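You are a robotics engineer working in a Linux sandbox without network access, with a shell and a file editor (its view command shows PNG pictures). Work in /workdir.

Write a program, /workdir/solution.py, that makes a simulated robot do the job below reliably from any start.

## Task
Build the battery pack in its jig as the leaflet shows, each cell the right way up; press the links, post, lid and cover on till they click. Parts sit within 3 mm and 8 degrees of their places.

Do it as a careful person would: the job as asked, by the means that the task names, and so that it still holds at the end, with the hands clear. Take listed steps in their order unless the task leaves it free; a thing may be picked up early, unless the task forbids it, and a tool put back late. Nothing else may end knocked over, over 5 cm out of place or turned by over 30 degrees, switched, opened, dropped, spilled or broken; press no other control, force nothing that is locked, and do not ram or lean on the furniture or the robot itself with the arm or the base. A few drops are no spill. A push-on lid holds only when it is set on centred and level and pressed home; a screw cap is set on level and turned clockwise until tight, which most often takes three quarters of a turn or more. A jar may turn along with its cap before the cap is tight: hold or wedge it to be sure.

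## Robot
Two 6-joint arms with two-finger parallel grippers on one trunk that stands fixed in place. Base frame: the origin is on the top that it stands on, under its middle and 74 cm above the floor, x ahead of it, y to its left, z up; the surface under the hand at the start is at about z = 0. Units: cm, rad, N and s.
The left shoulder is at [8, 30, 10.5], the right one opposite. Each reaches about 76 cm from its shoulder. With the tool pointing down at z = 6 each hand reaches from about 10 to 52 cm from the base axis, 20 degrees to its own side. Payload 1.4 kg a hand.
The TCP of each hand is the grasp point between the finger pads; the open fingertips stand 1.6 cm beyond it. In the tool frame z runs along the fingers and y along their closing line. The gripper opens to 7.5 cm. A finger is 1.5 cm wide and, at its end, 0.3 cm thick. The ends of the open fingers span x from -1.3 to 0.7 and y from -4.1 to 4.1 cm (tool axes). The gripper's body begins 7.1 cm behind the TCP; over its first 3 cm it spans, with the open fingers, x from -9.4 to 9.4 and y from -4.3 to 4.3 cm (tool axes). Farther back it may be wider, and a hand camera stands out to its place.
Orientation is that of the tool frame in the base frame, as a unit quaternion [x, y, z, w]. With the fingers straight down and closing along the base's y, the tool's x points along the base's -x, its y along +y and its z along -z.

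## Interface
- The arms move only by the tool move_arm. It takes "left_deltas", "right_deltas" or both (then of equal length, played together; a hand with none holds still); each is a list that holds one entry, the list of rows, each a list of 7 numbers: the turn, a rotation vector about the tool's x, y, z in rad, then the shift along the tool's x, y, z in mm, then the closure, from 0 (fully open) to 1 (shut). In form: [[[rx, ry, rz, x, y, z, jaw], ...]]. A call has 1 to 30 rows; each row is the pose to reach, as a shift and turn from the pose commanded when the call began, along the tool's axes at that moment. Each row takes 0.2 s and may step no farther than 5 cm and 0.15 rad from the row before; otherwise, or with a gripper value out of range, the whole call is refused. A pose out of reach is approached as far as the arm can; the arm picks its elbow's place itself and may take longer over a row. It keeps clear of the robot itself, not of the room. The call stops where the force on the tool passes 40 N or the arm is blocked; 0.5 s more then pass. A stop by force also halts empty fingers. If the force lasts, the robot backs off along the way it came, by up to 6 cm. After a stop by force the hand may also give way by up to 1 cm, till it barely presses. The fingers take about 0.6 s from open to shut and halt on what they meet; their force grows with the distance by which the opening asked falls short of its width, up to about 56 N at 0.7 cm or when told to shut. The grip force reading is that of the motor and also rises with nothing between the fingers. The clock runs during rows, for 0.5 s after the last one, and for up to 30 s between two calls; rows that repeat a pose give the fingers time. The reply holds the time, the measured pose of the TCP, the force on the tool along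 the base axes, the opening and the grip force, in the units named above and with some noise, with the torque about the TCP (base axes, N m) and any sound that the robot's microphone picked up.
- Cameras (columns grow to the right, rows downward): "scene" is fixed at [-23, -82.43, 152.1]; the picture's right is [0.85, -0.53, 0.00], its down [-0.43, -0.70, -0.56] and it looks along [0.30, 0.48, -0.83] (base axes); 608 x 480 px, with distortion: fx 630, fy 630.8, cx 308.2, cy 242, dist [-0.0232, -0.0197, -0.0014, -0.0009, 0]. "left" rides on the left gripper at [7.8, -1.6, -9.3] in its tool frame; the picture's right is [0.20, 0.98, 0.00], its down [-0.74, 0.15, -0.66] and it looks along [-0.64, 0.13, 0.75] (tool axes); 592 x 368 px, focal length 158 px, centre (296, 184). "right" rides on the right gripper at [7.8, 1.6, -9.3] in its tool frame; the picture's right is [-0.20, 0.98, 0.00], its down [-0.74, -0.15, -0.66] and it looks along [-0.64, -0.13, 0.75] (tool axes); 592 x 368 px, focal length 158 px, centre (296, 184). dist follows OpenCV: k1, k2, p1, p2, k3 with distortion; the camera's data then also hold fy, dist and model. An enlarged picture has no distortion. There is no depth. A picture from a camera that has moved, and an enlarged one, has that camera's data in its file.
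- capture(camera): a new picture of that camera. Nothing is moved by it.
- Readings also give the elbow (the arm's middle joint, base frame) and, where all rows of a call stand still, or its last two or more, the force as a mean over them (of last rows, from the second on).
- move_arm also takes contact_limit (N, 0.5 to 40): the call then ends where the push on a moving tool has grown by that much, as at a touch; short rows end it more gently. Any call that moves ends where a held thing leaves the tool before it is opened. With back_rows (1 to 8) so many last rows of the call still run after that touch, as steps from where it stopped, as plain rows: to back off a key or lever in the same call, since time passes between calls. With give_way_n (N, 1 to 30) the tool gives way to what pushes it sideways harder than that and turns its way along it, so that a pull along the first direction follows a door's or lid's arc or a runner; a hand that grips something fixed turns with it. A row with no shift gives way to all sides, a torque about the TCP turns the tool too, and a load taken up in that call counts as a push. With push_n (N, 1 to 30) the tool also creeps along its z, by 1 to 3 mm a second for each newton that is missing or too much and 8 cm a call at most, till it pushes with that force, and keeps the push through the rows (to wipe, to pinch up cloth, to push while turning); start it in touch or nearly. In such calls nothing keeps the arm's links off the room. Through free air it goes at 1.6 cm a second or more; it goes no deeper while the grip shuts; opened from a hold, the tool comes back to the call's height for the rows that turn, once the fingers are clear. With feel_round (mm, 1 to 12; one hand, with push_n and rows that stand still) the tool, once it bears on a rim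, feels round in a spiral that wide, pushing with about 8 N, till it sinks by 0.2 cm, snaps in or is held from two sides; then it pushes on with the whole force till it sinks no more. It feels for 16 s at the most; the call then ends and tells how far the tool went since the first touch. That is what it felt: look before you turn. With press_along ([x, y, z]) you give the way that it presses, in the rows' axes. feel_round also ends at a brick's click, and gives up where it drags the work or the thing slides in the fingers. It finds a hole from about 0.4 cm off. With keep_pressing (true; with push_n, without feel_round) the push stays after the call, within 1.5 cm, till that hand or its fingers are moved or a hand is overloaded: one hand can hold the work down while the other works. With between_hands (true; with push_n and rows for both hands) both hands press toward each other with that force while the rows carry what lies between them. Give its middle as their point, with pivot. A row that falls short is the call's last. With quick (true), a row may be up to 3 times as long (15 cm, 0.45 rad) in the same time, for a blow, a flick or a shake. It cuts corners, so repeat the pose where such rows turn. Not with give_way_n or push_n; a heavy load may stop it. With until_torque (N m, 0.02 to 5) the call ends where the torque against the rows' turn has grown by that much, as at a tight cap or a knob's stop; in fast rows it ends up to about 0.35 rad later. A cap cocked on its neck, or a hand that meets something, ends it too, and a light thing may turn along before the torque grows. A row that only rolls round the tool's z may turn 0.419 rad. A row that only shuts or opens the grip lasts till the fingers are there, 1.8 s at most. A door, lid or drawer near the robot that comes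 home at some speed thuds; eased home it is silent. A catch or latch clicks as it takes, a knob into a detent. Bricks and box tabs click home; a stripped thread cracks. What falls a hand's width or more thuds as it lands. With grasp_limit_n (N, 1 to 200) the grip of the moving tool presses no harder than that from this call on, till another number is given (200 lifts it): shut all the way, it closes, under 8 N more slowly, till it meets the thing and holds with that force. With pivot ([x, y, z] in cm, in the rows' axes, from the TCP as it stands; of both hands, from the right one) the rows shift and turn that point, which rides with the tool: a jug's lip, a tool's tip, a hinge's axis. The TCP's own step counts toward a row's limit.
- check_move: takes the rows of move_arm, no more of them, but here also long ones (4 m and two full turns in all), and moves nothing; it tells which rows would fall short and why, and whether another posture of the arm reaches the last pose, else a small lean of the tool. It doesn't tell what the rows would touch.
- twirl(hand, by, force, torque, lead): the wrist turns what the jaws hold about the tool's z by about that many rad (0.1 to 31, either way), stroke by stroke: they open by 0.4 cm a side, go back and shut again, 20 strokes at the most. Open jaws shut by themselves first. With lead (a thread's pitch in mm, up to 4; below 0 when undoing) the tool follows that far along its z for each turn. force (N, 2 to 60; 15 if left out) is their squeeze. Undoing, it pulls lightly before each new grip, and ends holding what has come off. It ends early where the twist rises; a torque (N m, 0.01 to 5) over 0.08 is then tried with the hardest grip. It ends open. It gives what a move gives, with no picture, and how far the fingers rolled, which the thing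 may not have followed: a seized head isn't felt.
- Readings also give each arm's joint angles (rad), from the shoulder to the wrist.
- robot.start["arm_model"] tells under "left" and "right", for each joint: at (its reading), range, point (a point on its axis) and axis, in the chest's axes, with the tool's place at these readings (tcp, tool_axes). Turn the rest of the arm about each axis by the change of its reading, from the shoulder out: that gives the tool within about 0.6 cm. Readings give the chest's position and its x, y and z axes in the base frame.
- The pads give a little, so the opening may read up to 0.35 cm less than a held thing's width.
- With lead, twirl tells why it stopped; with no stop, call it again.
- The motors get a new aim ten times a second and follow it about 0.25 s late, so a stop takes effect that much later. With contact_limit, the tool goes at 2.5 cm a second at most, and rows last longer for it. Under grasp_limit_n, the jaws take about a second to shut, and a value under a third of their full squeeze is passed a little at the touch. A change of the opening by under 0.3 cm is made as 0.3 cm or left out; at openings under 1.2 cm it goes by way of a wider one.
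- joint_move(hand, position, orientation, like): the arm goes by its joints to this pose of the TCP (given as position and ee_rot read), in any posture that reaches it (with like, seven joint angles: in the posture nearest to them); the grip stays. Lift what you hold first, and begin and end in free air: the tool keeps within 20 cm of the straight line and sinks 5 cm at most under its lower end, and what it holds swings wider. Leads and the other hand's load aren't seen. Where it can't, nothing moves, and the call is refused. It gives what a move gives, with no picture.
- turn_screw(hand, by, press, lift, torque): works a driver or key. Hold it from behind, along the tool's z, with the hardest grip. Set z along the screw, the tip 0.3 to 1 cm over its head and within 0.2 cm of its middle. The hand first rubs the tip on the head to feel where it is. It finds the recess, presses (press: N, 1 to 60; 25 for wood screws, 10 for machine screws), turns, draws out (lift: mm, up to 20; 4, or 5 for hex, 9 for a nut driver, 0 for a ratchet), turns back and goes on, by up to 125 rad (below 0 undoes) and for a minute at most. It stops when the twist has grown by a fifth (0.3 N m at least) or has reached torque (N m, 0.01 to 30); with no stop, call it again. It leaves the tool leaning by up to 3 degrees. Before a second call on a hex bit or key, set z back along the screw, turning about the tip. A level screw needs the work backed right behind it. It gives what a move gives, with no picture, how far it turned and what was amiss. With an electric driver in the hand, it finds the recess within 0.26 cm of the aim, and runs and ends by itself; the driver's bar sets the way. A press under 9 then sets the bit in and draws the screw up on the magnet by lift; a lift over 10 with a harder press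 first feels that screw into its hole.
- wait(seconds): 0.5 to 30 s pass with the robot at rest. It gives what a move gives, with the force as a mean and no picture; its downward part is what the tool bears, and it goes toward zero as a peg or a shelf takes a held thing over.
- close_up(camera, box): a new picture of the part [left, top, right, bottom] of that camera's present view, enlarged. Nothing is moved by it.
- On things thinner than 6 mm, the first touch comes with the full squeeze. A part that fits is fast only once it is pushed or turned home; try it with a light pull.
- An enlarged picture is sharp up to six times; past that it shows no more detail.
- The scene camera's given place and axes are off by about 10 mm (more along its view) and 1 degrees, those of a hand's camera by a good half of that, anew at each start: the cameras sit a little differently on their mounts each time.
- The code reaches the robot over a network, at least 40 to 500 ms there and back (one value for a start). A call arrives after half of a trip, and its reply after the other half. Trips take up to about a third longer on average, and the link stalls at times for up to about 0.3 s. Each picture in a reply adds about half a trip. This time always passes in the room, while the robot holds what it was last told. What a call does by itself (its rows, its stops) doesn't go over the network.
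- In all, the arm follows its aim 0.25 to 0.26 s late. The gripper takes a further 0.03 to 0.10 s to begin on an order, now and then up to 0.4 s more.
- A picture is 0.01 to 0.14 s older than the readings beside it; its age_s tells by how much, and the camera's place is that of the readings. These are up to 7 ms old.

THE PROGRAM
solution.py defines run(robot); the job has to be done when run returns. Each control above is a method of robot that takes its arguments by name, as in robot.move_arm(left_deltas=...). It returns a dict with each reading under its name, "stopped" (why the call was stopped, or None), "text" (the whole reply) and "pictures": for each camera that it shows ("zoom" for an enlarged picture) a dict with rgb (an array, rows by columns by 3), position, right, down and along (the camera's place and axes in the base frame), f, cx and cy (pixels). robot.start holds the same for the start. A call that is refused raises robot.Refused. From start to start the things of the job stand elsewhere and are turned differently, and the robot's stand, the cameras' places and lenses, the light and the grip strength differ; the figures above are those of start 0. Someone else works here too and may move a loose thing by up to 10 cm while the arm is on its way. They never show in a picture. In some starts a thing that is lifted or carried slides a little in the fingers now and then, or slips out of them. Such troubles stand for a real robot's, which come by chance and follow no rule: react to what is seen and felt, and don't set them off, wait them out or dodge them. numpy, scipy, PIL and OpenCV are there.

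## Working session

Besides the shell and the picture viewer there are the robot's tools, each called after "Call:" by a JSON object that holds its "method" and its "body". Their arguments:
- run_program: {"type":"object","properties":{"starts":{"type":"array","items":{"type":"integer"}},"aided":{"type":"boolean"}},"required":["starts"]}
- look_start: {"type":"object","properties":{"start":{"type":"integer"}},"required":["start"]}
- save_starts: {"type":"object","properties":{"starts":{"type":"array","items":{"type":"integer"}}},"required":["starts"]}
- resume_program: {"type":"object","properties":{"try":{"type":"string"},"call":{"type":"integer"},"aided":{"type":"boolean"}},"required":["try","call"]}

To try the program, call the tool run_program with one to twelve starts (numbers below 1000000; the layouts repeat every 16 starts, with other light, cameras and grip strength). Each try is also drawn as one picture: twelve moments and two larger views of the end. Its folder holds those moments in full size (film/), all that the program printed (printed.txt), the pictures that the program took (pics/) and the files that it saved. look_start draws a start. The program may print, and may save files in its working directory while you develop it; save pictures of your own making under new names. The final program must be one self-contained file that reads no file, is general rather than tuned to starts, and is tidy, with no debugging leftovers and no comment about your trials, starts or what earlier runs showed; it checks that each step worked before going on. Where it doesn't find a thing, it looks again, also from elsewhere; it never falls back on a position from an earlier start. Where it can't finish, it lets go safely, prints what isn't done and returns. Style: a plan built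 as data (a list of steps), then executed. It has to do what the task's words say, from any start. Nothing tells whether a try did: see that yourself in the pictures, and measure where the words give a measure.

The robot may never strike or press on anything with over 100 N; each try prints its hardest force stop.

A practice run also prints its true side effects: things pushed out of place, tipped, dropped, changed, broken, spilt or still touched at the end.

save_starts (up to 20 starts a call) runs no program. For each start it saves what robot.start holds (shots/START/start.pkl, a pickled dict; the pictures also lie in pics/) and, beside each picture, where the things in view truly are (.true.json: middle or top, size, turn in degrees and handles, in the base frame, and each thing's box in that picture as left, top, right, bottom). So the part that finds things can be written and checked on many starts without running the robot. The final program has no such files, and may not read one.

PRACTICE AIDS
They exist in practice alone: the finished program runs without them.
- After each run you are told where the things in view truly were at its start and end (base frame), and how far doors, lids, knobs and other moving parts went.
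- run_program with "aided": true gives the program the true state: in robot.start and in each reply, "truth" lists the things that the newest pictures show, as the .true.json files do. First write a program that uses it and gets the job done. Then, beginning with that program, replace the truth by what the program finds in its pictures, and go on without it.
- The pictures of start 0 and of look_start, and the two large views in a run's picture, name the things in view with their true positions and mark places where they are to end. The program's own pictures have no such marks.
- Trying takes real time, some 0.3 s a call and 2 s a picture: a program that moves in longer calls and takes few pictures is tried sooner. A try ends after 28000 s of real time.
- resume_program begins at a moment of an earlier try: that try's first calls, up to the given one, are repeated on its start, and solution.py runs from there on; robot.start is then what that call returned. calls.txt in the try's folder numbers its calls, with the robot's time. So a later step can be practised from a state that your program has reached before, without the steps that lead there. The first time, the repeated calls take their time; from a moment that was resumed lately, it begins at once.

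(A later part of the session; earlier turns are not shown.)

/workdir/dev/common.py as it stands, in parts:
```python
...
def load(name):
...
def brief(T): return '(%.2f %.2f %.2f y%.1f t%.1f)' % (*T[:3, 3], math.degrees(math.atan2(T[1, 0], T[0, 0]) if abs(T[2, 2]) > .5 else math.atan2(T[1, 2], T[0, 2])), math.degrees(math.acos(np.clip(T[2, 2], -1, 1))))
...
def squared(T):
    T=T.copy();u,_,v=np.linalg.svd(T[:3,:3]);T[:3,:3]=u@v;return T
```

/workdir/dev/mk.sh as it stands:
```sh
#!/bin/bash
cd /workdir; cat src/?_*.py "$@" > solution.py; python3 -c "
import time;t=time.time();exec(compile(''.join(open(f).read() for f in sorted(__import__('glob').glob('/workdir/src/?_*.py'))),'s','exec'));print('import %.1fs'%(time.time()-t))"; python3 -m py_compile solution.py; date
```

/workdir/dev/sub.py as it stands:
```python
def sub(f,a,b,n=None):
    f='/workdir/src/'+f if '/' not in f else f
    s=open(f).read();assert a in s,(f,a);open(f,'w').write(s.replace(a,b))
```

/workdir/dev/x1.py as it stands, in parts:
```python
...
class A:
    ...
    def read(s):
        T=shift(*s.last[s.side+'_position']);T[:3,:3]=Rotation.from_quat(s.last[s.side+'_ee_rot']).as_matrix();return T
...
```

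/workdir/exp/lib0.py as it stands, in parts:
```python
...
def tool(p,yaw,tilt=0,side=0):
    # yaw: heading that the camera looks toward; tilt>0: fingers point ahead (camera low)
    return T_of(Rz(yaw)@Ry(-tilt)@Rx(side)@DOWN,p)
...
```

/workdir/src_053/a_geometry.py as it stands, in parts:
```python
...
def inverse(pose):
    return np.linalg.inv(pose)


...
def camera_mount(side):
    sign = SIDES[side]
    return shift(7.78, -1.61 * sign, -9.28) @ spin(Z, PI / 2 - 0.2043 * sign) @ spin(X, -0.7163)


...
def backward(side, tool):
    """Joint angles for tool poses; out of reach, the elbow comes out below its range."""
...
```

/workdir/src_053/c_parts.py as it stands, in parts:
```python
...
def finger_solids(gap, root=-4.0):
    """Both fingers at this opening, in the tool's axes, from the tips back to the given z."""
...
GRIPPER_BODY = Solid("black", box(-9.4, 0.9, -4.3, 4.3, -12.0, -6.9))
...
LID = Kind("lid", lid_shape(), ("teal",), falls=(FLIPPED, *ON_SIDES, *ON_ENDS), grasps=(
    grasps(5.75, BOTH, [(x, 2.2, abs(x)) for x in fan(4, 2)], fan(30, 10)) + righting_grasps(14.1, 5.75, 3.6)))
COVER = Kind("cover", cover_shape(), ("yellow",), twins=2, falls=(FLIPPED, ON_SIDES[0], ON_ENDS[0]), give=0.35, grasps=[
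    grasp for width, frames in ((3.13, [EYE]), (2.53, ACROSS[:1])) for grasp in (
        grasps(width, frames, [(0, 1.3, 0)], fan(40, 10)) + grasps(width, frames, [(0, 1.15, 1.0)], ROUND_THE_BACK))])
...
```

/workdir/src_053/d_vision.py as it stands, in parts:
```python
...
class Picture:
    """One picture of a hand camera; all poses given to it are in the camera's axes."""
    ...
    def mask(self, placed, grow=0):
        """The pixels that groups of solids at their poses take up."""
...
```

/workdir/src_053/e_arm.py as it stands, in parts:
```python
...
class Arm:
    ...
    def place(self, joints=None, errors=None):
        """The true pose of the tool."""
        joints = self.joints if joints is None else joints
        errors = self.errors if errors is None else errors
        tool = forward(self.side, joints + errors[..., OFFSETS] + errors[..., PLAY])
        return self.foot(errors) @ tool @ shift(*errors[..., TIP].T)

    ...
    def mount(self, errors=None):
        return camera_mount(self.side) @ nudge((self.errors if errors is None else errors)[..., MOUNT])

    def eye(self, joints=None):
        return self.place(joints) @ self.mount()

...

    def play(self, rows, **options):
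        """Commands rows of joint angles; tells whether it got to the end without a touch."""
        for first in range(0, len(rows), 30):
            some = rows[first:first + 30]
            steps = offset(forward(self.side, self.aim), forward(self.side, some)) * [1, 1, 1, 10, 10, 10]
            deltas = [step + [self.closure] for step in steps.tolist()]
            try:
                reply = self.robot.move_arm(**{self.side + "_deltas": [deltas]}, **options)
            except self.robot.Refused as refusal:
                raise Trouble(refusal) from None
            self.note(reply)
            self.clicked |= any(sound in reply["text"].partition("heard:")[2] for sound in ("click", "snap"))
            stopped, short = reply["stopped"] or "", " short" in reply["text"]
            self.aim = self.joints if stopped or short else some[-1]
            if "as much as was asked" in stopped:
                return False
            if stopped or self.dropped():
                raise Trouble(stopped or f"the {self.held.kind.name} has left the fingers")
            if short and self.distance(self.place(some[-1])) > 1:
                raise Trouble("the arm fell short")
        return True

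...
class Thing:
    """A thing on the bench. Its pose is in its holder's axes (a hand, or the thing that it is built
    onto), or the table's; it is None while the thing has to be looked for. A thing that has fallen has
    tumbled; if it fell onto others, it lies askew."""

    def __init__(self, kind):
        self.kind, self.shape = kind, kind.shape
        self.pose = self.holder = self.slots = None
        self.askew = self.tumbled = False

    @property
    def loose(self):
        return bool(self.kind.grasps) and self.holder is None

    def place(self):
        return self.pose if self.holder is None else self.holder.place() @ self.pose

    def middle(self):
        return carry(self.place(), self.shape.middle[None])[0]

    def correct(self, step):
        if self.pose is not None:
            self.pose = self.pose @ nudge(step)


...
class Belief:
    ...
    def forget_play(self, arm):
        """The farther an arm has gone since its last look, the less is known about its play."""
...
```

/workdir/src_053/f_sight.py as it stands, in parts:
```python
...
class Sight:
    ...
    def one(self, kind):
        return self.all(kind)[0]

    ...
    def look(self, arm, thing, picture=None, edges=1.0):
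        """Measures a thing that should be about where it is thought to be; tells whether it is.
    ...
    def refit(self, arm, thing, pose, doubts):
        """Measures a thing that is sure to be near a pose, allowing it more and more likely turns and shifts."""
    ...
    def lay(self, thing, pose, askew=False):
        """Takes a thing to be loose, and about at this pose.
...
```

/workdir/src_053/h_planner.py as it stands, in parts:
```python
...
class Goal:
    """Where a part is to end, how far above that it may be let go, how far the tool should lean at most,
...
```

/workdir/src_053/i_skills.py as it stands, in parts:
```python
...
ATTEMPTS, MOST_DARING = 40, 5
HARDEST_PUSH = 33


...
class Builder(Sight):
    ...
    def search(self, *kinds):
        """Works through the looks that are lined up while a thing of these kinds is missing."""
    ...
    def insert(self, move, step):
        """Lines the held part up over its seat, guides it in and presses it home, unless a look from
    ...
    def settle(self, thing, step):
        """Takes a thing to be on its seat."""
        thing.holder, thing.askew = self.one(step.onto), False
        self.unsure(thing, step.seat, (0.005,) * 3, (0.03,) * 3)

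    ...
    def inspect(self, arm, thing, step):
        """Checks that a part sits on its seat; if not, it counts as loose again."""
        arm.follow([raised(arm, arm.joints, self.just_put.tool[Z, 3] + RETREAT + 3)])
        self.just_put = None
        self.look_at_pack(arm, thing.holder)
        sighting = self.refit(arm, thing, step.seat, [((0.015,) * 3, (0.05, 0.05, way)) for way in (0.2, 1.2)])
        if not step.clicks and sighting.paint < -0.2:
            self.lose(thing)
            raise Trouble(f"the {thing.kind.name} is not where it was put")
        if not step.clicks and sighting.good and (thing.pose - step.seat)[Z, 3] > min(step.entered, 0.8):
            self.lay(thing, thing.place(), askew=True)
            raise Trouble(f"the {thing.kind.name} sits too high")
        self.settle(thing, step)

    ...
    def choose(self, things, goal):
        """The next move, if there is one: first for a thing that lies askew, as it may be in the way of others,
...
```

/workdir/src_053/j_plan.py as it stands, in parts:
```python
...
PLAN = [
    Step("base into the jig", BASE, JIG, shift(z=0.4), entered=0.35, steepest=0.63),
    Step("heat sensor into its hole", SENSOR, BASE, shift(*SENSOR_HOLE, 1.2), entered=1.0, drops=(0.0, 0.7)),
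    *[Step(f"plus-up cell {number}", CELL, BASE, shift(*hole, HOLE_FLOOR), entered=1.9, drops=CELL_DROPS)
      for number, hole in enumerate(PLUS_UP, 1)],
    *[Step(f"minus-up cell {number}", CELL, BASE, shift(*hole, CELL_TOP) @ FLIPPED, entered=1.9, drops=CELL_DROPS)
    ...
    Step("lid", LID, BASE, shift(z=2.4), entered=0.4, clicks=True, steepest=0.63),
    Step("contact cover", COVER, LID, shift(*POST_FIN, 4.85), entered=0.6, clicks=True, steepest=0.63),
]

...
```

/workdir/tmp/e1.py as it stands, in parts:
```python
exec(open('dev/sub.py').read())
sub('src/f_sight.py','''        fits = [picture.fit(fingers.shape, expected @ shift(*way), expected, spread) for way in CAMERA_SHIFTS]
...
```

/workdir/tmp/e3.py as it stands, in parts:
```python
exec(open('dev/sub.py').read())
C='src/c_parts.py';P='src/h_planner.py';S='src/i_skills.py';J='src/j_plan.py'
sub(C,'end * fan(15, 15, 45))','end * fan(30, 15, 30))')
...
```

View /workdir/tmp/a.png

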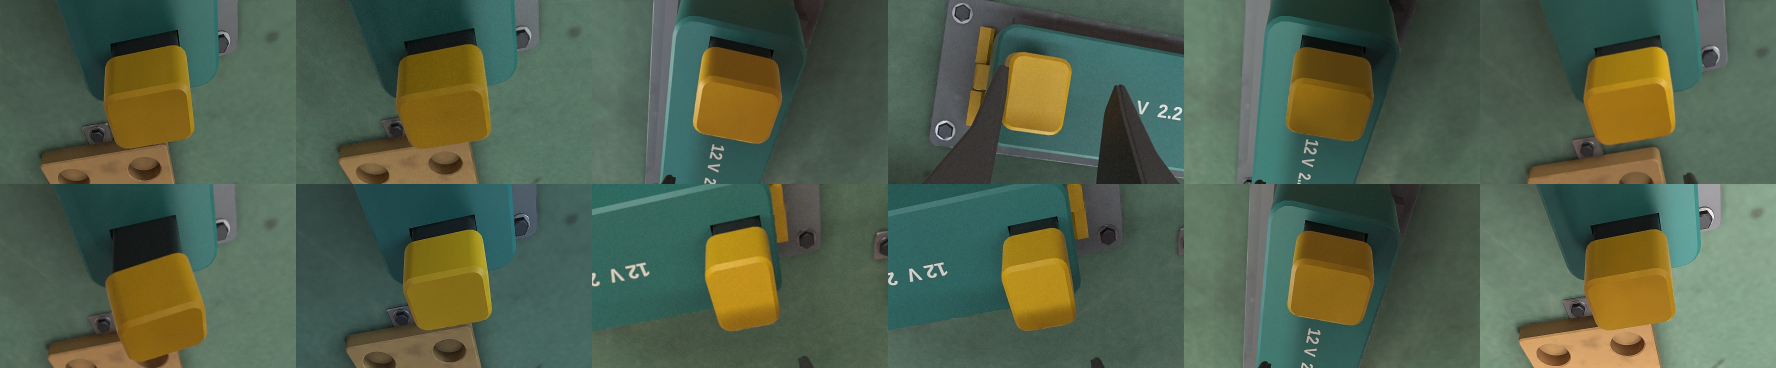

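Call:
{"method": "run_program", "body": {"starts": [1718], "aided": true}}

```text
start 1718: the program ran to its end; ended at 1231 s after 724 calls; force stops 0; side effects: none; picture: runs/054_start1718/film.png
truly, at the start (base frame, cm): pack base middle [37.8, 4.7, 2.7], turned -74.0 degrees; green cell middle [26.4, 26.6, 2.5], turned -81.0 degrees; green cell middle [22.3, 17.9, 2.2], turned -56.0 degrees; green cell middle [27.1, 22.4, 2.5], turned -81.0 degrees; green cell middle [27.7, 18.3, 2.5], turned -81.0 degrees; green cell middle [30.5, 35.7, 2.5], turned -81.0 degrees; green cell middle [31.8, 27.4, 2.5], turned -81.0 degrees; green cell middle [31.1, 31.6, 2.5], turned -81.0 degrees; green cell middle [32.4, 23.3, 2.5], turned -81.0 degrees; green cell middle [33.1, 19.1, 2.5], turned -81.0 degrees; heat sensor middle [45.2, -10.9, 2.4], turned -81.0 degrees; cell link middle [9.8, -15.3, 0.5], turned -139.0 degrees; cell link middle [32.7, -40.2, 0.5], turned -126.0 degrees; cell link middle [22.0, -12.5, 0.5], turned 117.0 degrees; cell link middle [18.6, -1.7, 0.5], turned 132.0 degrees; terminal post middle [35.4, -24.5, 1.0], turned -31.0 degrees
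truly, at the end (base frame, cm): pack base middle [28.0, 2.0, 3.1], turned -81.0 degrees; green cell middle [29.7, -0.8, 2.9], turned -26.0 degrees; green cell middle [29.4, 1.8, 2.9], turned 169.0 degrees; green cell middle [26.8, 1.4, 2.9], turned -138.0 degrees; green cell middle [27.2, -1.3, 2.9], turned 45.0 degrees; green cell middle [25.9, 6.7, 2.9], turned -87.0 degrees; green cell middle [26.3, 4.1, 2.9], turned -179.0 degrees; green cell middle [28.9, 4.4, 2.9], turned -135.0 degrees; green cell middle [28.5, 7.1, 2.9], turned -74.0 degrees; heat sensor middle [28.3, 0.3, 3.7], turned 160.0 degrees; cell link middle [30.0, -2.2, 5.5], turned -81.0 degrees; cell link middle [27.4, -2.6, 5.5], turned 99.0 degrees; cell link middle [29.1, 3.1, 5.5], turned 99.0 degrees; terminal post middle [27.2, 6.9, 7.3], turned -80.0 degrees; pack lid middle [28.1, 1.6, 4.6], turned -81.0 degrees; contact cover middle [27.2, 6.9, 8.9], turned -80.0 degrees
minus-up cell 1: stopped in row 5 (left hand): the held thing left the tool; the commanded pose is now the measured one
minus-up cell 1: stopped in row 5 (left hand): the held thing left the tool; the commanded pose is now the measured one
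```

```bash
cd /workdir; sed -n '/^ACCOMPLISH lid/,$p' runs/054_start1718/out.txt | cut -c1-170 | tail -50; cat > tmp/cv.py <<'E'
import re,glob,collections
import numpy as np
st=collections.defaultdict(list); ins=collections.defaultdict(list)
for f in sorted(glob.glob('runs/04[2-9]_start*/out.txt')+glob.glob('runs/05*_start*/out.txt')):
    L=open(f).read().split('\n'); c=collections.Counter()
    for i,l in enumerate(L):
        m=re.match(r'EASE (\w+) ([-\d.]+) (\w+)',l)
        if m and m[3]=='STUCK': c[m[1]]+=1
        m=re.match(r'INSPECT (link|terminal|lid|contact)',l)
        if m:
            name={'terminal':'post','contact':'cover'}.get(m[1],m[1]); ms=[]
            for k in L[i-1:i-4:-1]:
                q=re.match(r'  M \d+ . '+name+r' e([\d.]+) p([-\d.]+) (..) \(\S+ \S+ (\S+) \S+ t(\S+)\)',k)
                if not q: break
                ms.append((float(q[1]),float(q[2]),q[3],float(q[4]),float(q[5])))
            ins[name].append((f[5:18],ms[::-1]))
    for k in ('cover','post','lid','link'): st[k].append(c[k])
for k,v in st.items(): print(k,collections.Counter(v))
for k,v in ins.items():
    print(k,len(v),'first ok',sum(m[0][2]=='OK' for _,m in v if m),'z',np.percentile([m[0][3] for _,m in v if m],[0,5,50,95,100]).round(2))
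    for f,m in v:
        if m and m[0][2]!='OK': print('   ',f,m)
E
python3 tmp/cv.py | cut -c1-200 | head -60
```

```text
ACCOMPLISH lid ============================== cpu 3.8/213
NEXT_MOVE right cover (36.07 -10.96 0.00 y19.2 t0.0) w3.1 tool [ 35.75 -11.07   2.24] tilt 20  drop 0.00 final False cpu 0.0/213
  P r t1175.9 n1 [26.91  2.63 11.96] off [-1.1   0.6  -2.17] c F [-1.  0. -2.] g4.58 
  P r t1181.5 n23 [ 35.71 -11.08   9.25] off [-0.42 -0.04  0.11] w F [1. 0. 2.] g4.58 
  M 294 r sensor stand e0.86 p0.83 OK (44.74 -8.72 0.06 y102.3 t0.2) step [-0.1   0.01 -0.06 -0.5  -0.62  0.42]
VIEW missing  cpu 0.3/214
  M 295 r cover e1.00 p0.98 OK (36.07 -10.97 0.06 y19.2 t0.0) step [ 0.03  0.04  0.08 -0.1  -0.09  0.61]
  M 296 r cover e0.38 p0.85 -- (36.12 -10.96 0.01 y130.1 t0.1) step [ 0.   -0.09 -3.56  2.    2.7   0.13]
  M 297 r cover e0.20 p0.80 -- (36.26 -11.11 -0.01 y67.3 t0.0) step [ 0.02 -0.01  5.34 -0.57 -0.03 -0.13]
  P r t1184.1 n2 [ 35.76 -11.11   5.27] off [-0.18 -0.34  0.18] w F [2. 1. 2.] g4.58 
  P r t1186.1 n5 [ 35.72 -10.98   2.24] off [-0.55  0.99 -0.12] w F [-0. -0.  1.] g4.58 
  P r t1187.2 n1 [ 35.72 -11.04   2.03] off [2.31 0.42 3.69] c F [-0. -0.  1.] g3.04 
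  P r t1189.0 n5 [ 35.82 -11.15   5.14] off [ 0.97 -1.1   1.03] w F [ 2.  2. -1.] g3.04 
  M 298 r cover e0.97 p0.97 OK (36.16 -11.06 3.11 y19.2 t2.7) step [ 0.21 -2.    0.17 -0.76 -0.05 -0.24]
NEXT_MOVE right cover (36.16 -11.06 3.11 y19.2 t2.7) w3.1 tool [25.53  7.82  9.73] tilt 18 (25.50 8.05 7.67 y-77.5 t0.3) drop 0.00 final True cpu 0.0/215
  P r t1196.1 n27 [25.55  7.79 12.59] off [ 0.13 -0.31  0.21] w F [3. 6. 2.] g3.04 
  M 299 r lid e0.83 p0.86 OK (26.61 2.96 2.89 y-77.2 t0.3) step [ 0.03  0.11  0.3  -1.9  -0.46  0.65]
  M 300 r cover e1.00 p0.74 OK (25.62 7.92 10.47 y102.2 t0.2) step [-0.08 -0.5  -0.11  0.19 -0.01 -0.2 ]
  P r t1198.2 n1 [25.52  7.86 12.05] off [ 0.12  0.04 -0.56] w F [ 0. -0.  1.] g3.04 
  P r t1199.8 n4 [25.55  7.86 11.42] off [0.42 0.04 1.73] w F [-0.  0.  1.] g3.04 
  P r t1201.4 n4 [25.56  7.86 10.95] off [ 0.46 -0.03  3.22] w F [2. 0. 2.] g3.04 
  P r t1202.9 n4 [25.54  7.89 10.74] off [0.25 0.34 6.  ] w F [2. 1. 7.] g3.04 
  P r t1207.5 n19 [25.64  7.79 10.56] off [ 1.3  -0.72  4.36] c F [1. 1. 3.] g3.04 
EASE cover 0.79 STUCK
  P r t1208.4 n1 [25.6   7.83 10.57] off [ 0.9  -0.34 -4.84] w F [-3. -6. -5.] g3.04 
  P r t1209.3 n1 [25.55  7.82 10.69] off [ 0.4  -0.36 -3.65] w F [-1. -3. -6.] g3.04 
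  P r t1210.2 n1 [25.51  7.94 11.2 ] off [0.01 0.8  1.41] w F [ 1.  1. -1.] g3.04  heard: pop
  P r t1211.2 n1 [25.6   7.75 11.27] off [ 0.89 -1.06  2.06] w F [2. 4. 0.] g3.04  heard: snap
  P r t1212.1 n1 [25.45  7.83 11.21] off [-0.62 -0.27  1.55] w F [2. 0. 0.] g3.04 
EASE cover 1.44 in
  P r t1213.0 n1 [25.48  7.81 11.21] off [ 0.31 -0.27  0.  ] c F [ 1. -0. -1.] g3.04 
  P r t1214.4 n1 [25.5   7.81 11.21] off [ 0.5  -0.26  0.01] c F [ 1. -1.  0.] g3.74 
  P r t1216.1 n5 [25.56  7.83 14.4 ] off [0.65 0.23 1.85] w F [-3. -2. -2.] g3.74 
  P r t1217.0 n1 [25.62  7.86 15.92] off [0.52 0.28 1.86] w F [-3. -5. -3.] g3.74 
  M 301 r lid e0.81 p0.90 OK (26.73 2.76 2.79 y-77.8 t0.2) step [-0.13 -0.06 -0.38  0.65  0.34 -0.57]
  M 302 r cover e0.99 p0.96 OK (25.54 8.05 7.85 y-76.9 t0.1) step [-0.09 -0.02  0.62  0.48  0.3   1.74]
INSPECT contact cover cpu 0.6/216
ACCOMPLISH contact cover ============================== cpu 3.2/216
RECOVER 3
  P l t1219.1 n1 [20.54 42.64 17.08] off [-1.74 -1.09 -0.32] c F [-2. -2. -1.] g2.24 
  P r t1220.0 n1 [25.35  7.91 15.96] off [-1.56 -0.4  -0.18] c F [-1. -2. -2.] g3.74 
RECOVER 4
  P l t1221.0 n1 [20.5  42.66 17.07] off [-0.32  0.19 -0.11] c F [-0. -1. -1.] g2.24 
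  P r t1221.9 n1 [25.35  7.92 15.97] off [-0.01  0.09  0.08] c F [-0.  0. -0.] g3.74 
  P r t1230.6 n35 [ 25.69 -40.1   16.86] off [ 0.42  0.59 -3.15] c F [ 2. -0.  1.] g3.74 
END real 1684 cpu 217
cover Counter({0: 40, 1: 3, 4: 1})
post Counter({0: 44})
lid Counter({0: 42, 4: 1, 2: 1})
link Counter({0: 41, 1: 3})
link 148 first ok 148 z [4.91 5.02 5.11 5.18 5.28]
post 37 first ok 37 z [4.77 4.82 4.94 5.07 5.12]
lid 37 first ok 37 z [2.57 2.61 2.75 2.81 2.83]
cover 37 first ok 37 z [7.53 7.61 7.66 7.76 7.85]
```

```bash
cd /workdir; cat > tmp/snd.py <<'E'
import re,glob,collections
import numpy as np
snd=collections.Counter(); hs=collections.defaultdict(list)
for f in sorted(glob.glob('runs/0[345]*_start*/out.txt')):
    L=open(f).read().split('\n'); cur=None
    for i,l in enumerate(L):
        m=re.match(r'NEXT_MOVE (\w+) (\w+) .*tool \[ *(\S+) +(\S+) +(\S+?) *\].*final (\w+)',l)
        if m: cur=(m[2],m[6],float(m[5]))
        if 'heard:' in l and l.startswith('  P') and cur:
            s=l.partition('heard:')[2].strip(); snd[cur[:2],s[:30]]+=1
            z=float(re.search(r'\[ *\S+ +\S+ +(\S+?) *\]',l)[1]); F=re.search(r'F \[(.*?)\]',l)[1].split()
            if cur[1]=='True' and ('snap' in s or 'click' in s): hs[cur[0]].append((round(z-cur[2],2),float(F[2]),f[5:18]))
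            if 'pop' in s: print(f,i,cur,l[:120])
        if l.startswith('EASE cover') and 'STUCK' in l: print('   ',f[5:18],i,l)
for k,v in sorted(snd.items()): print(k,v)
for k,v in hs.items(): print(k,len(v),np.percentile([x[0] for x in v],[0,5,50,95,100]).round(2),np.percentile([x[1] for x in v],[0,5,50,95,100]),sorted(v)[-3:])
E
python3 tmp/snd.py | cut -c1-220; sed -n 1,30p src/e_arm.py | grep -n -i "click\|STIR"; grep -n "clicked" src/*.py
```

```text
    035_start97/o 900 EASE cover 0.66 STUCK
runs/035_start97/out.txt 903 ('cover', 'True', 9.71)   P r t1184.4 n1 [26.69  7.11 11.05] off [0.83 0.86 1.17] w F [ 1.  1. -1.] g3.04  heard: pop
    036_start118/ 809 EASE cover 0.65 STUCK
    036_start118/ 814 EASE cover 0.87 STUCK
    048_start1662 835 EASE cover 0.76 STUCK
    048_start1662 846 EASE cover 0.83 STUCK
    048_start1662 852 EASE cover 0.75 STUCK
    048_start1662 860 EASE cover 0.63 STUCK
runs/048_start1662/out.txt 861 ('cover', 'True', 10.1)   P r t1034.5 n1 [27.78  1.28 11.17] off [-0.93 -0.73 -0.64] w F [-1. -4. -1.] g3.04  heard: pop
    048_start1667 816 EASE cover 1.72 STUCK
    050_start1680 814 EASE cover 0.61 STUCK
    054_start1718 922 EASE cover 0.79 STUCK
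runs/054_start1718/out.txt 925 ('cover', 'True', 9.73)   P r t1210.2 n1 [25.51  7.94 11.2 ] off [0.01 0.8  1.41] w F [ 1.  1. -1.] g3.04  heard: pop
(('base', 'False'), 'thud') 1
(('cell', 'True'), 'thud') 2
(('cover', 'True'), 'pop') 3
(('cover', 'True'), 'snap') 98
(('lid', 'True'), 'snap') 98
(('link', 'True'), 'snap') 392
(('post', 'True'), 'snap') 98
link 392 [-0.33 -0.15 -0.06  0.03  0.3 ] [12. 14. 16. 18. 22.] [(0.13, 15.0, '051_start1682'), (0.18, 15.0, '035_start97/o'), (0.3, 19.0, '036_start126/')]
post 98 [-0.51 -0.41 -0.24 -0.01  0.39] [13.   14.   16.   18.15 19.  ] [(0.02, 18.0, '051_start1692'), (0.12, 15.0, '034_start92/o'), (0.39, 16.0, '034_start88/o')]
lid 98 [-0.23 -0.18 -0.08  0.03  0.19] [ 6.    9.   12.   18.15 21.  ] [(0.04, 15.0, '048_start1667'), (0.1, 13.0, '035_start98/o'), (0.19, 17.0, '034_start92/o')]
cover 98 [-0.38 -0.31 -0.14  0.19  1.62] [ 0. 13. 16. 20. 23.] [(1.11, 1.0, '048_start1662'), (1.54, 0.0, '054_start1718'), (1.62, 1.0, '035_start97/o')]
9:# How far each joint trails its command, and a stir in the plane that swells and dies away.
11:STIR = np.sin(np.linspace(0.4, PI, 17)) * np.array([np.cos(1.15 * np.arange(17)), np.sin(1.15 * np.arange(17))])
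20:        self.closure, self.clicked, self.held, self.width = 0.0, False, None, 0.0
src/e_arm.py:20:        self.closure, self.clicked, self.held, self.width = 0.0, False, None, 0.0
src/e_arm.py:75:            self.clicked |= any(sound in reply["text"].partition("heard:")[2] for sound in ("click", "snap"))
src/i_skills.py:210:        arm.clicked = False
src/i_skills.py:232:            if arm.clicked or height <= max(goal, enough):
src/i_skills.py:241:        while height > goal and stalls < 1 + (height > enough) and not arm.clicked:
src/i_skills.py:253:        """Pushes down harder and harder, yielding to a strong push from the side; tells whether something clicked."""
src/i_skills.py:257:                if arm.clicked or length(arm.force) > HARDEST_PUSH:
src/i_skills.py:261:        return arm.clicked
```

```bash
cd /workdir; python3 - <<'E'
exec(open('dev/sub.py').read())
sub('src/e_arm.py','self.closure, self.clicked, self.held, self.width = 0.0, False, None, 0.0','self.closure, self.clicks, self.held, self.width = 0.0, 0, None, 0.0')
sub('src/e_arm.py','''            self.clicked |= any(sound in reply["text"].partition("heard:")[2] for sound in ("click", "snap"))
''','''            heard = reply["text"].partition("heard:")[2]
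            self.clicks += heard.count("click") + heard.count("snap") - heard.count("pop")
''')
sub('src/e_arm.py','''    def play(self, rows, **options):
''','''    @property
    def clicked(self):
        """Whether more catches were heard to take than to let go."""
        return self.clicks > 0

    def play(self, rows, **options):
''')
sub('src/i_skills.py','''        arm.clicked = False
        goal = step.entered if step.clicks else move.drop + 0.12
''','''        arm.clicks = 0
        goal = min(step.entered, PRESS_FROM) if step.clicks else move.drop + 0.12
''')
sub('src/i_skills.py','HARDEST_PUSH = 33\n','PRESS_FROM, HARDEST_PUSH = 0.6, 33\n')
sub('src/i_skills.py','''        sighting = self.refit(arm, thing, step.seat, [((0.015,) * 3, (0.05, 0.05, way)) for way in (0.2, 1.2)])
''','''        upright, cocked = [((0.015,) * 3, (0.05, 0.05, way)) for way in (0.2, 1.2)], ((0.15,) * 3, (0.3, 0.3, 1.2))
        sighting = self.refit(arm, thing, step.seat, upright + [cocked] * step.clicks)
''')
sub('src/i_skills.py','''        if not step.clicks and sighting.good and (thing.pose - step.seat)[Z, 3] > min(step.entered, 0.8):
''','''        if sighting.good and (thing.pose - step.seat)[Z, 3] > (0.8 if step.clicks else min(step.entered, 0.8)):
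''')
sub('src/j_plan.py','entered=0.6, clicks=True, steepest=0.63),\n]','entered=1.2, clicks=True, steepest=0.63),\n]')
E
grep -h "heard:" runs/05[01]*/out.txt | sed 's/.*heard:/heard:/' | sort | uniq -c
cat > tmp/t2.py <<'E'
import sys; sys.path.insert(0,'dev')
from common import *
w=load('runs/054_start1718/state_17.pkl')
arm=w.arms[1]; t=w.one(COVER); step=PLAN[-1]; print(brief(w.one(LID).place()))
def pic(n):
    f='runs/053_start1718/pics/%d_zoom.png'%n; d=json.load(open(f[:-3]+'json')); d=dict(d,rgb=cv2.imread(f)[:,:,::-1].copy())
    cam=np.eye(4);cam[:3,:3]=np.c_[d['right'],d['down'],d['along']];cam[:3,3]=d['position'];cam=squared(cam)
    arm.gap=3.74;arm.joints=backward(arm.side,cam@inverse(camera_mount(arm.side))); w.belief.forget_play(arm)
    p=Picture(d,arm.balance,arm.table);p.covered=p.mask([(finger_solids(arm.gap,-6.9)+[GRIPPER_BODY],inverse(arm.mount()))],1+p.focal/200);return p
w.settle(t,step)
p=pic(731); print(w.look(arm,w.one(LID),p,0.52))
p=pic(732); w.close_picture=lambda *a:p
upright, cocked = [((0.015,) * 3, (0.05, 0.05, way)) for way in (0.2, 1.2)], ((0.15,) * 3, (0.3, 0.3, 1.2))
m=w.measure
def mm(*a,**k):
    s=m(*a,**k); print(' ',s.edges,s.paint,s.good,brief(arm.eye()@s.pose)); return s
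w.measure=mm
s=w.refit(arm,t,step.seat,upright+[cocked]); print(s.good,(t.pose-step.seat)[:3,3])
w.lay(t,t.place(),askew=True); w.daring=0
mv=w.choose([t],Goal(w.one(LID).place()@step.seat,step.drops,step.steepest,True)); print(mv and (mv.arm.side,mv.tool[:3,3],mv.grasp.width))
E
python3 tmp/t2.py; sed -n 828,872p runs/048_start1662/out.txt | cut -c1-130
```

```text
    154 heard: snap
(26.70 2.78 2.83 y-77.5 t0.3)
True
  0.07975459843873978 0.4133474845609005 False (25.47 8.10 7.69 y-77.9 t0.4)
  0.26238638162612915 0.8678603883078843 False (25.38 8.10 9.24 y-77.7 t1.4)
  1.0 0.9779538604121569 True (25.50 8.07 9.21 y-78.7 t13.4)
True [-0.002 -0.023  1.519]
('left', array([25.041,  8.558, 11.393]), 3.13)
  P r t984.9 n1 [27.91  1.22 12.24] off [ 0.4   0.41 -1.96] w F [ 0. -0.  1.] g3.04 
  P r t986.0 n1 [27.85  1.12 12.14] off [-0.26 -0.66 -2.96] w F [3. 3. 2.] g3.04 
  P r t987.0 n1 [27.8   1.13 12.43] off [-0.77 -0.52  0.01] w F [ 0.  0. -2.] g3.04 
  P r t988.6 n4 [27.94  1.14 11.61] off [ 0.66 -0.38 -0.19] w F [2. 2. 2.] g3.04 
  P r t990.2 n4 [27.86  1.25 11.31] off [-0.17  0.63  4.99] w F [1. 0. 2.] g3.04 
  P r t991.8 n4 [28.01  1.11 10.98] off [ 1.35 -0.68  4.71] w F [2. 3. 3.] g3.04 
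  P r t993.0 n2 [27.86  1.21 10.94] off [-0.09  0.28  4.81] w F [2. 2. 4.] g3.04 
  P r t997.4 n18 [27.94  1.18 10.87] off [ 0.69 -0.06  4.12] c F [1. 1. 1.] g3.04 
EASE cover 0.76 STUCK
  P r t998.4 n1 [27.92  1.22 10.91] off [ 0.43  0.38 -4.66] w F [-2. -4. -4.] g3.04 
  P r t999.4 n1 [28.    1.14 11.  ] off [ 1.28 -0.45 -3.75] w F [-2. -1. -6.] g3.04 
  P r t1000.4 n1 [27.87  1.23 11.03] off [-0.06  0.52 -3.47] w F [ 1.  1. -4.] g3.04 
  P r t1001.4 n1 [27.94  1.19 11.07] off [ 0.71  0.08 -3.07] w F [ 2.  4. -3.] g3.04 
  P r t1002.4 n1 [27.86  1.06 12.34] off [-0.13 -1.2   9.65] w F [-0. -1. -2.] g3.04 
  P r t1004.0 n4 [27.73  1.33 11.96] off [-1.44  1.46  4.25] w F [-1. -1.  0.] g3.04 
  P r t1005.5 n4 [27.88  1.23 11.54] off [0.11 0.44 3.81] w F [0. 1. 1.] g3.04 
  P r t1007.1 n4 [27.9   1.16 11.15] off [ 0.28 -0.21  4.1 ] w F [2. 3. 1.] g3.04 
  P r t1008.3 n2 [27.85  1.25 10.88] off [-0.26  0.69  4.22] w F [3. 4. 3.] g3.04 
  P r t1012.9 n19 [27.91  1.19 10.94] off [0.4  0.06 4.82] c F [2. 0. 1.] g3.04 
EASE cover 0.83 STUCK
  P r t1013.9 n1 [28.04  1.2  11.85] off [-0.01  0.2   4.12] w F [-4. -4. -2.] g3.04 
  P r t1015.0 n1 [27.95  1.17 11.37] off [-0.92 -0.11 -0.68] w F [2. 2. 1.] g3.04 
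  P r t1016.6 n4 [28.    1.17 10.94] off [-0.41 -0.17  3.71] w F [-0.  0.  3.] g3.04 
  P r t1017.8 n2 [27.93  1.22 10.81] off [-1.17  0.35  3.54] w F [-2. -3.  1.] g3.04 
  P r t1022.4 n19 [27.97  1.18 10.86] off [-0.7  -0.07  4.04] c F [-2. -1.  0.] g3.04 
EASE cover 0.75 STUCK
  P r t1023.4 n1 [27.79  1.29 11.61] off [0.85 1.09 2.47] w F [ 0. -0. -3.] g3.04 
  P r t1024.4 n1 [27.77  1.27 11.55] off [0.63 0.89 1.86] w F [3. 5. 2.] g3.04 
  P r t1025.4 n1 [27.79  1.23 11.31] off [ 0.91  0.45 -0.54] w F [ 0.  0. -0.] g3.04 
  P r t1026.4 n1 [27.75  1.27 11.31] off [ 0.44  0.87 -0.55] w F [-2. -4. -1.] g3.04 
  P r t1027.4 n1 [27.87  1.17 11.3 ] off [ 1.68 -0.18 -0.61] w F [-0. -3. -1.] g3.04 
  P r t1029.1 n4 [27.76  1.27 11.01] off [0.54 0.83 5.06] w F [3. 3. 3.] g3.04 
  P r t1033.5 n18 [27.78  1.23 10.74] off [0.73 0.5  2.79] c F [1. 1. 1.] g3.04 
EASE cover 0.63 STUCK
  P r t1034.5 n1 [27.78  1.28 11.17] off [-0.93 -0.73 -0.64] w F [-1. -4. -1.] g3.04  heard: pop
  P r t1035.4 n1 [27.85  1.21 11.21] off [-0.19 -1.47 -0.25] w F [3. 5. 1.] g3.04  heard: snap
  P r t1036.4 n1 [27.75  1.31 11.25] off [-1.22 -0.42  0.14] w F [-2. -3. -1.] g3.04 
  P r t1037.4 n1 [27.89  1.23 11.2 ] off [ 0.13 -1.19 -0.35] w F [-2. -2. -1.] g3.04 
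  P r t1038.4 n1 [27.75  1.35 11.19] off [-1.19 -0.02 -0.45] w F [-2. -4. -2.] g3.04 
EASE cover 1.08 in
  P r t1039.4 n1 [27.76  1.32 11.08] off [ 0.08 -0.32 -1.1 ] c F [ 2.  3. -0.] g3.04 
  P r t1040.9 n1 [27.76  1.32 11.08] off [ 0.08 -0.32 -1.1 ] c F [ 1.  1. -0.] g3.74 
  P r t1042.7 n5 [27.86  1.31 14.18] off [ 1.02 -0.12  0.93] w F [-2. -6. -4.] g3.74 
  P r t1043.7 n1 [27.71  1.06 16.37] off [-0.28 -0.83  0.43] w F [-2. -2. -3.] g3.74 
  M 257 r lid e0.96 p0.76 OK (28.41 -4.29 2.74 y-84.7 t0.1) step [-0.17 -0.04 -0.56  0.47 -0.39 -0.97]
```

```bash
cd /workdir; cp -r src src_055; dev/mk.sh; awk 'length>120' solution.py | wc -l; grep -c "dbg\|pickle" solution.py; cp solution.py final_055.py; diff final_053.py final_055.py
```

```text
import 0.8s
0
0
701c701
<         self.closure, self.clicked, self.held, self.width = 0.0, False, None, 0.0
---
>         self.closure, self.clicks, self.held, self.width = 0.0, 0, None, 0.0
744a745,749
>     @property
>     def clicked(self):
>         """Whether more catches were heard to take than to let go."""
>         return self.clicks > 0
> 
756c761,762
<             self.clicked |= any(sound in reply["text"].partition("heard:")[2] for sound in ("click", "snap"))
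---
>             heard = reply["text"].partition("heard:")[2]
>             self.clicks += heard.count("click") + heard.count("snap") - heard.count("pop")
1672c1678
< HARDEST_PUSH = 33
---
> PRESS_FROM, HARDEST_PUSH = 0.6, 33
1868,1869c1874,1875
<         arm.clicked = False
<         goal = step.entered if step.clicks else move.drop + 0.12
---
>         arm.clicks = 0
>         goal = min(step.entered, PRESS_FROM) if step.clicks else move.drop + 0.12
1926c1932,1933
<         sighting = self.refit(arm, thing, step.seat, [((0.015,) * 3, (0.05, 0.05, way)) for way in (0.2, 1.2)])
---
>         upright, cocked = [((0.015,) * 3, (0.05, 0.05, way)) for way in (0.2, 1.2)], ((0.15,) * 3, (0.3, 0.3, 1.2))
>         sighting = self.refit(arm, thing, step.seat, upright + [cocked] * step.clicks)
1930c1937
<         if not step.clicks and sighting.good and (thing.pose - step.seat)[Z, 3] > min(step.entered, 0.8):
---
>         if sighting.good and (thing.pose - step.seat)[Z, 3] > (0.8 if step.clicks else min(step.entered, 0.8)):
2055c2062
<     Step("contact cover", COVER, LID, shift(*POST_FIN, 4.85), entered=0.6, clicks=True, steepest=0.63),
---
>     Step("contact cover", COVER, LID, shift(*POST_FIN, 4.85), entered=1.2, clicks=True, steepest=0.63),
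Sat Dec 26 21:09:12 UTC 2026
```

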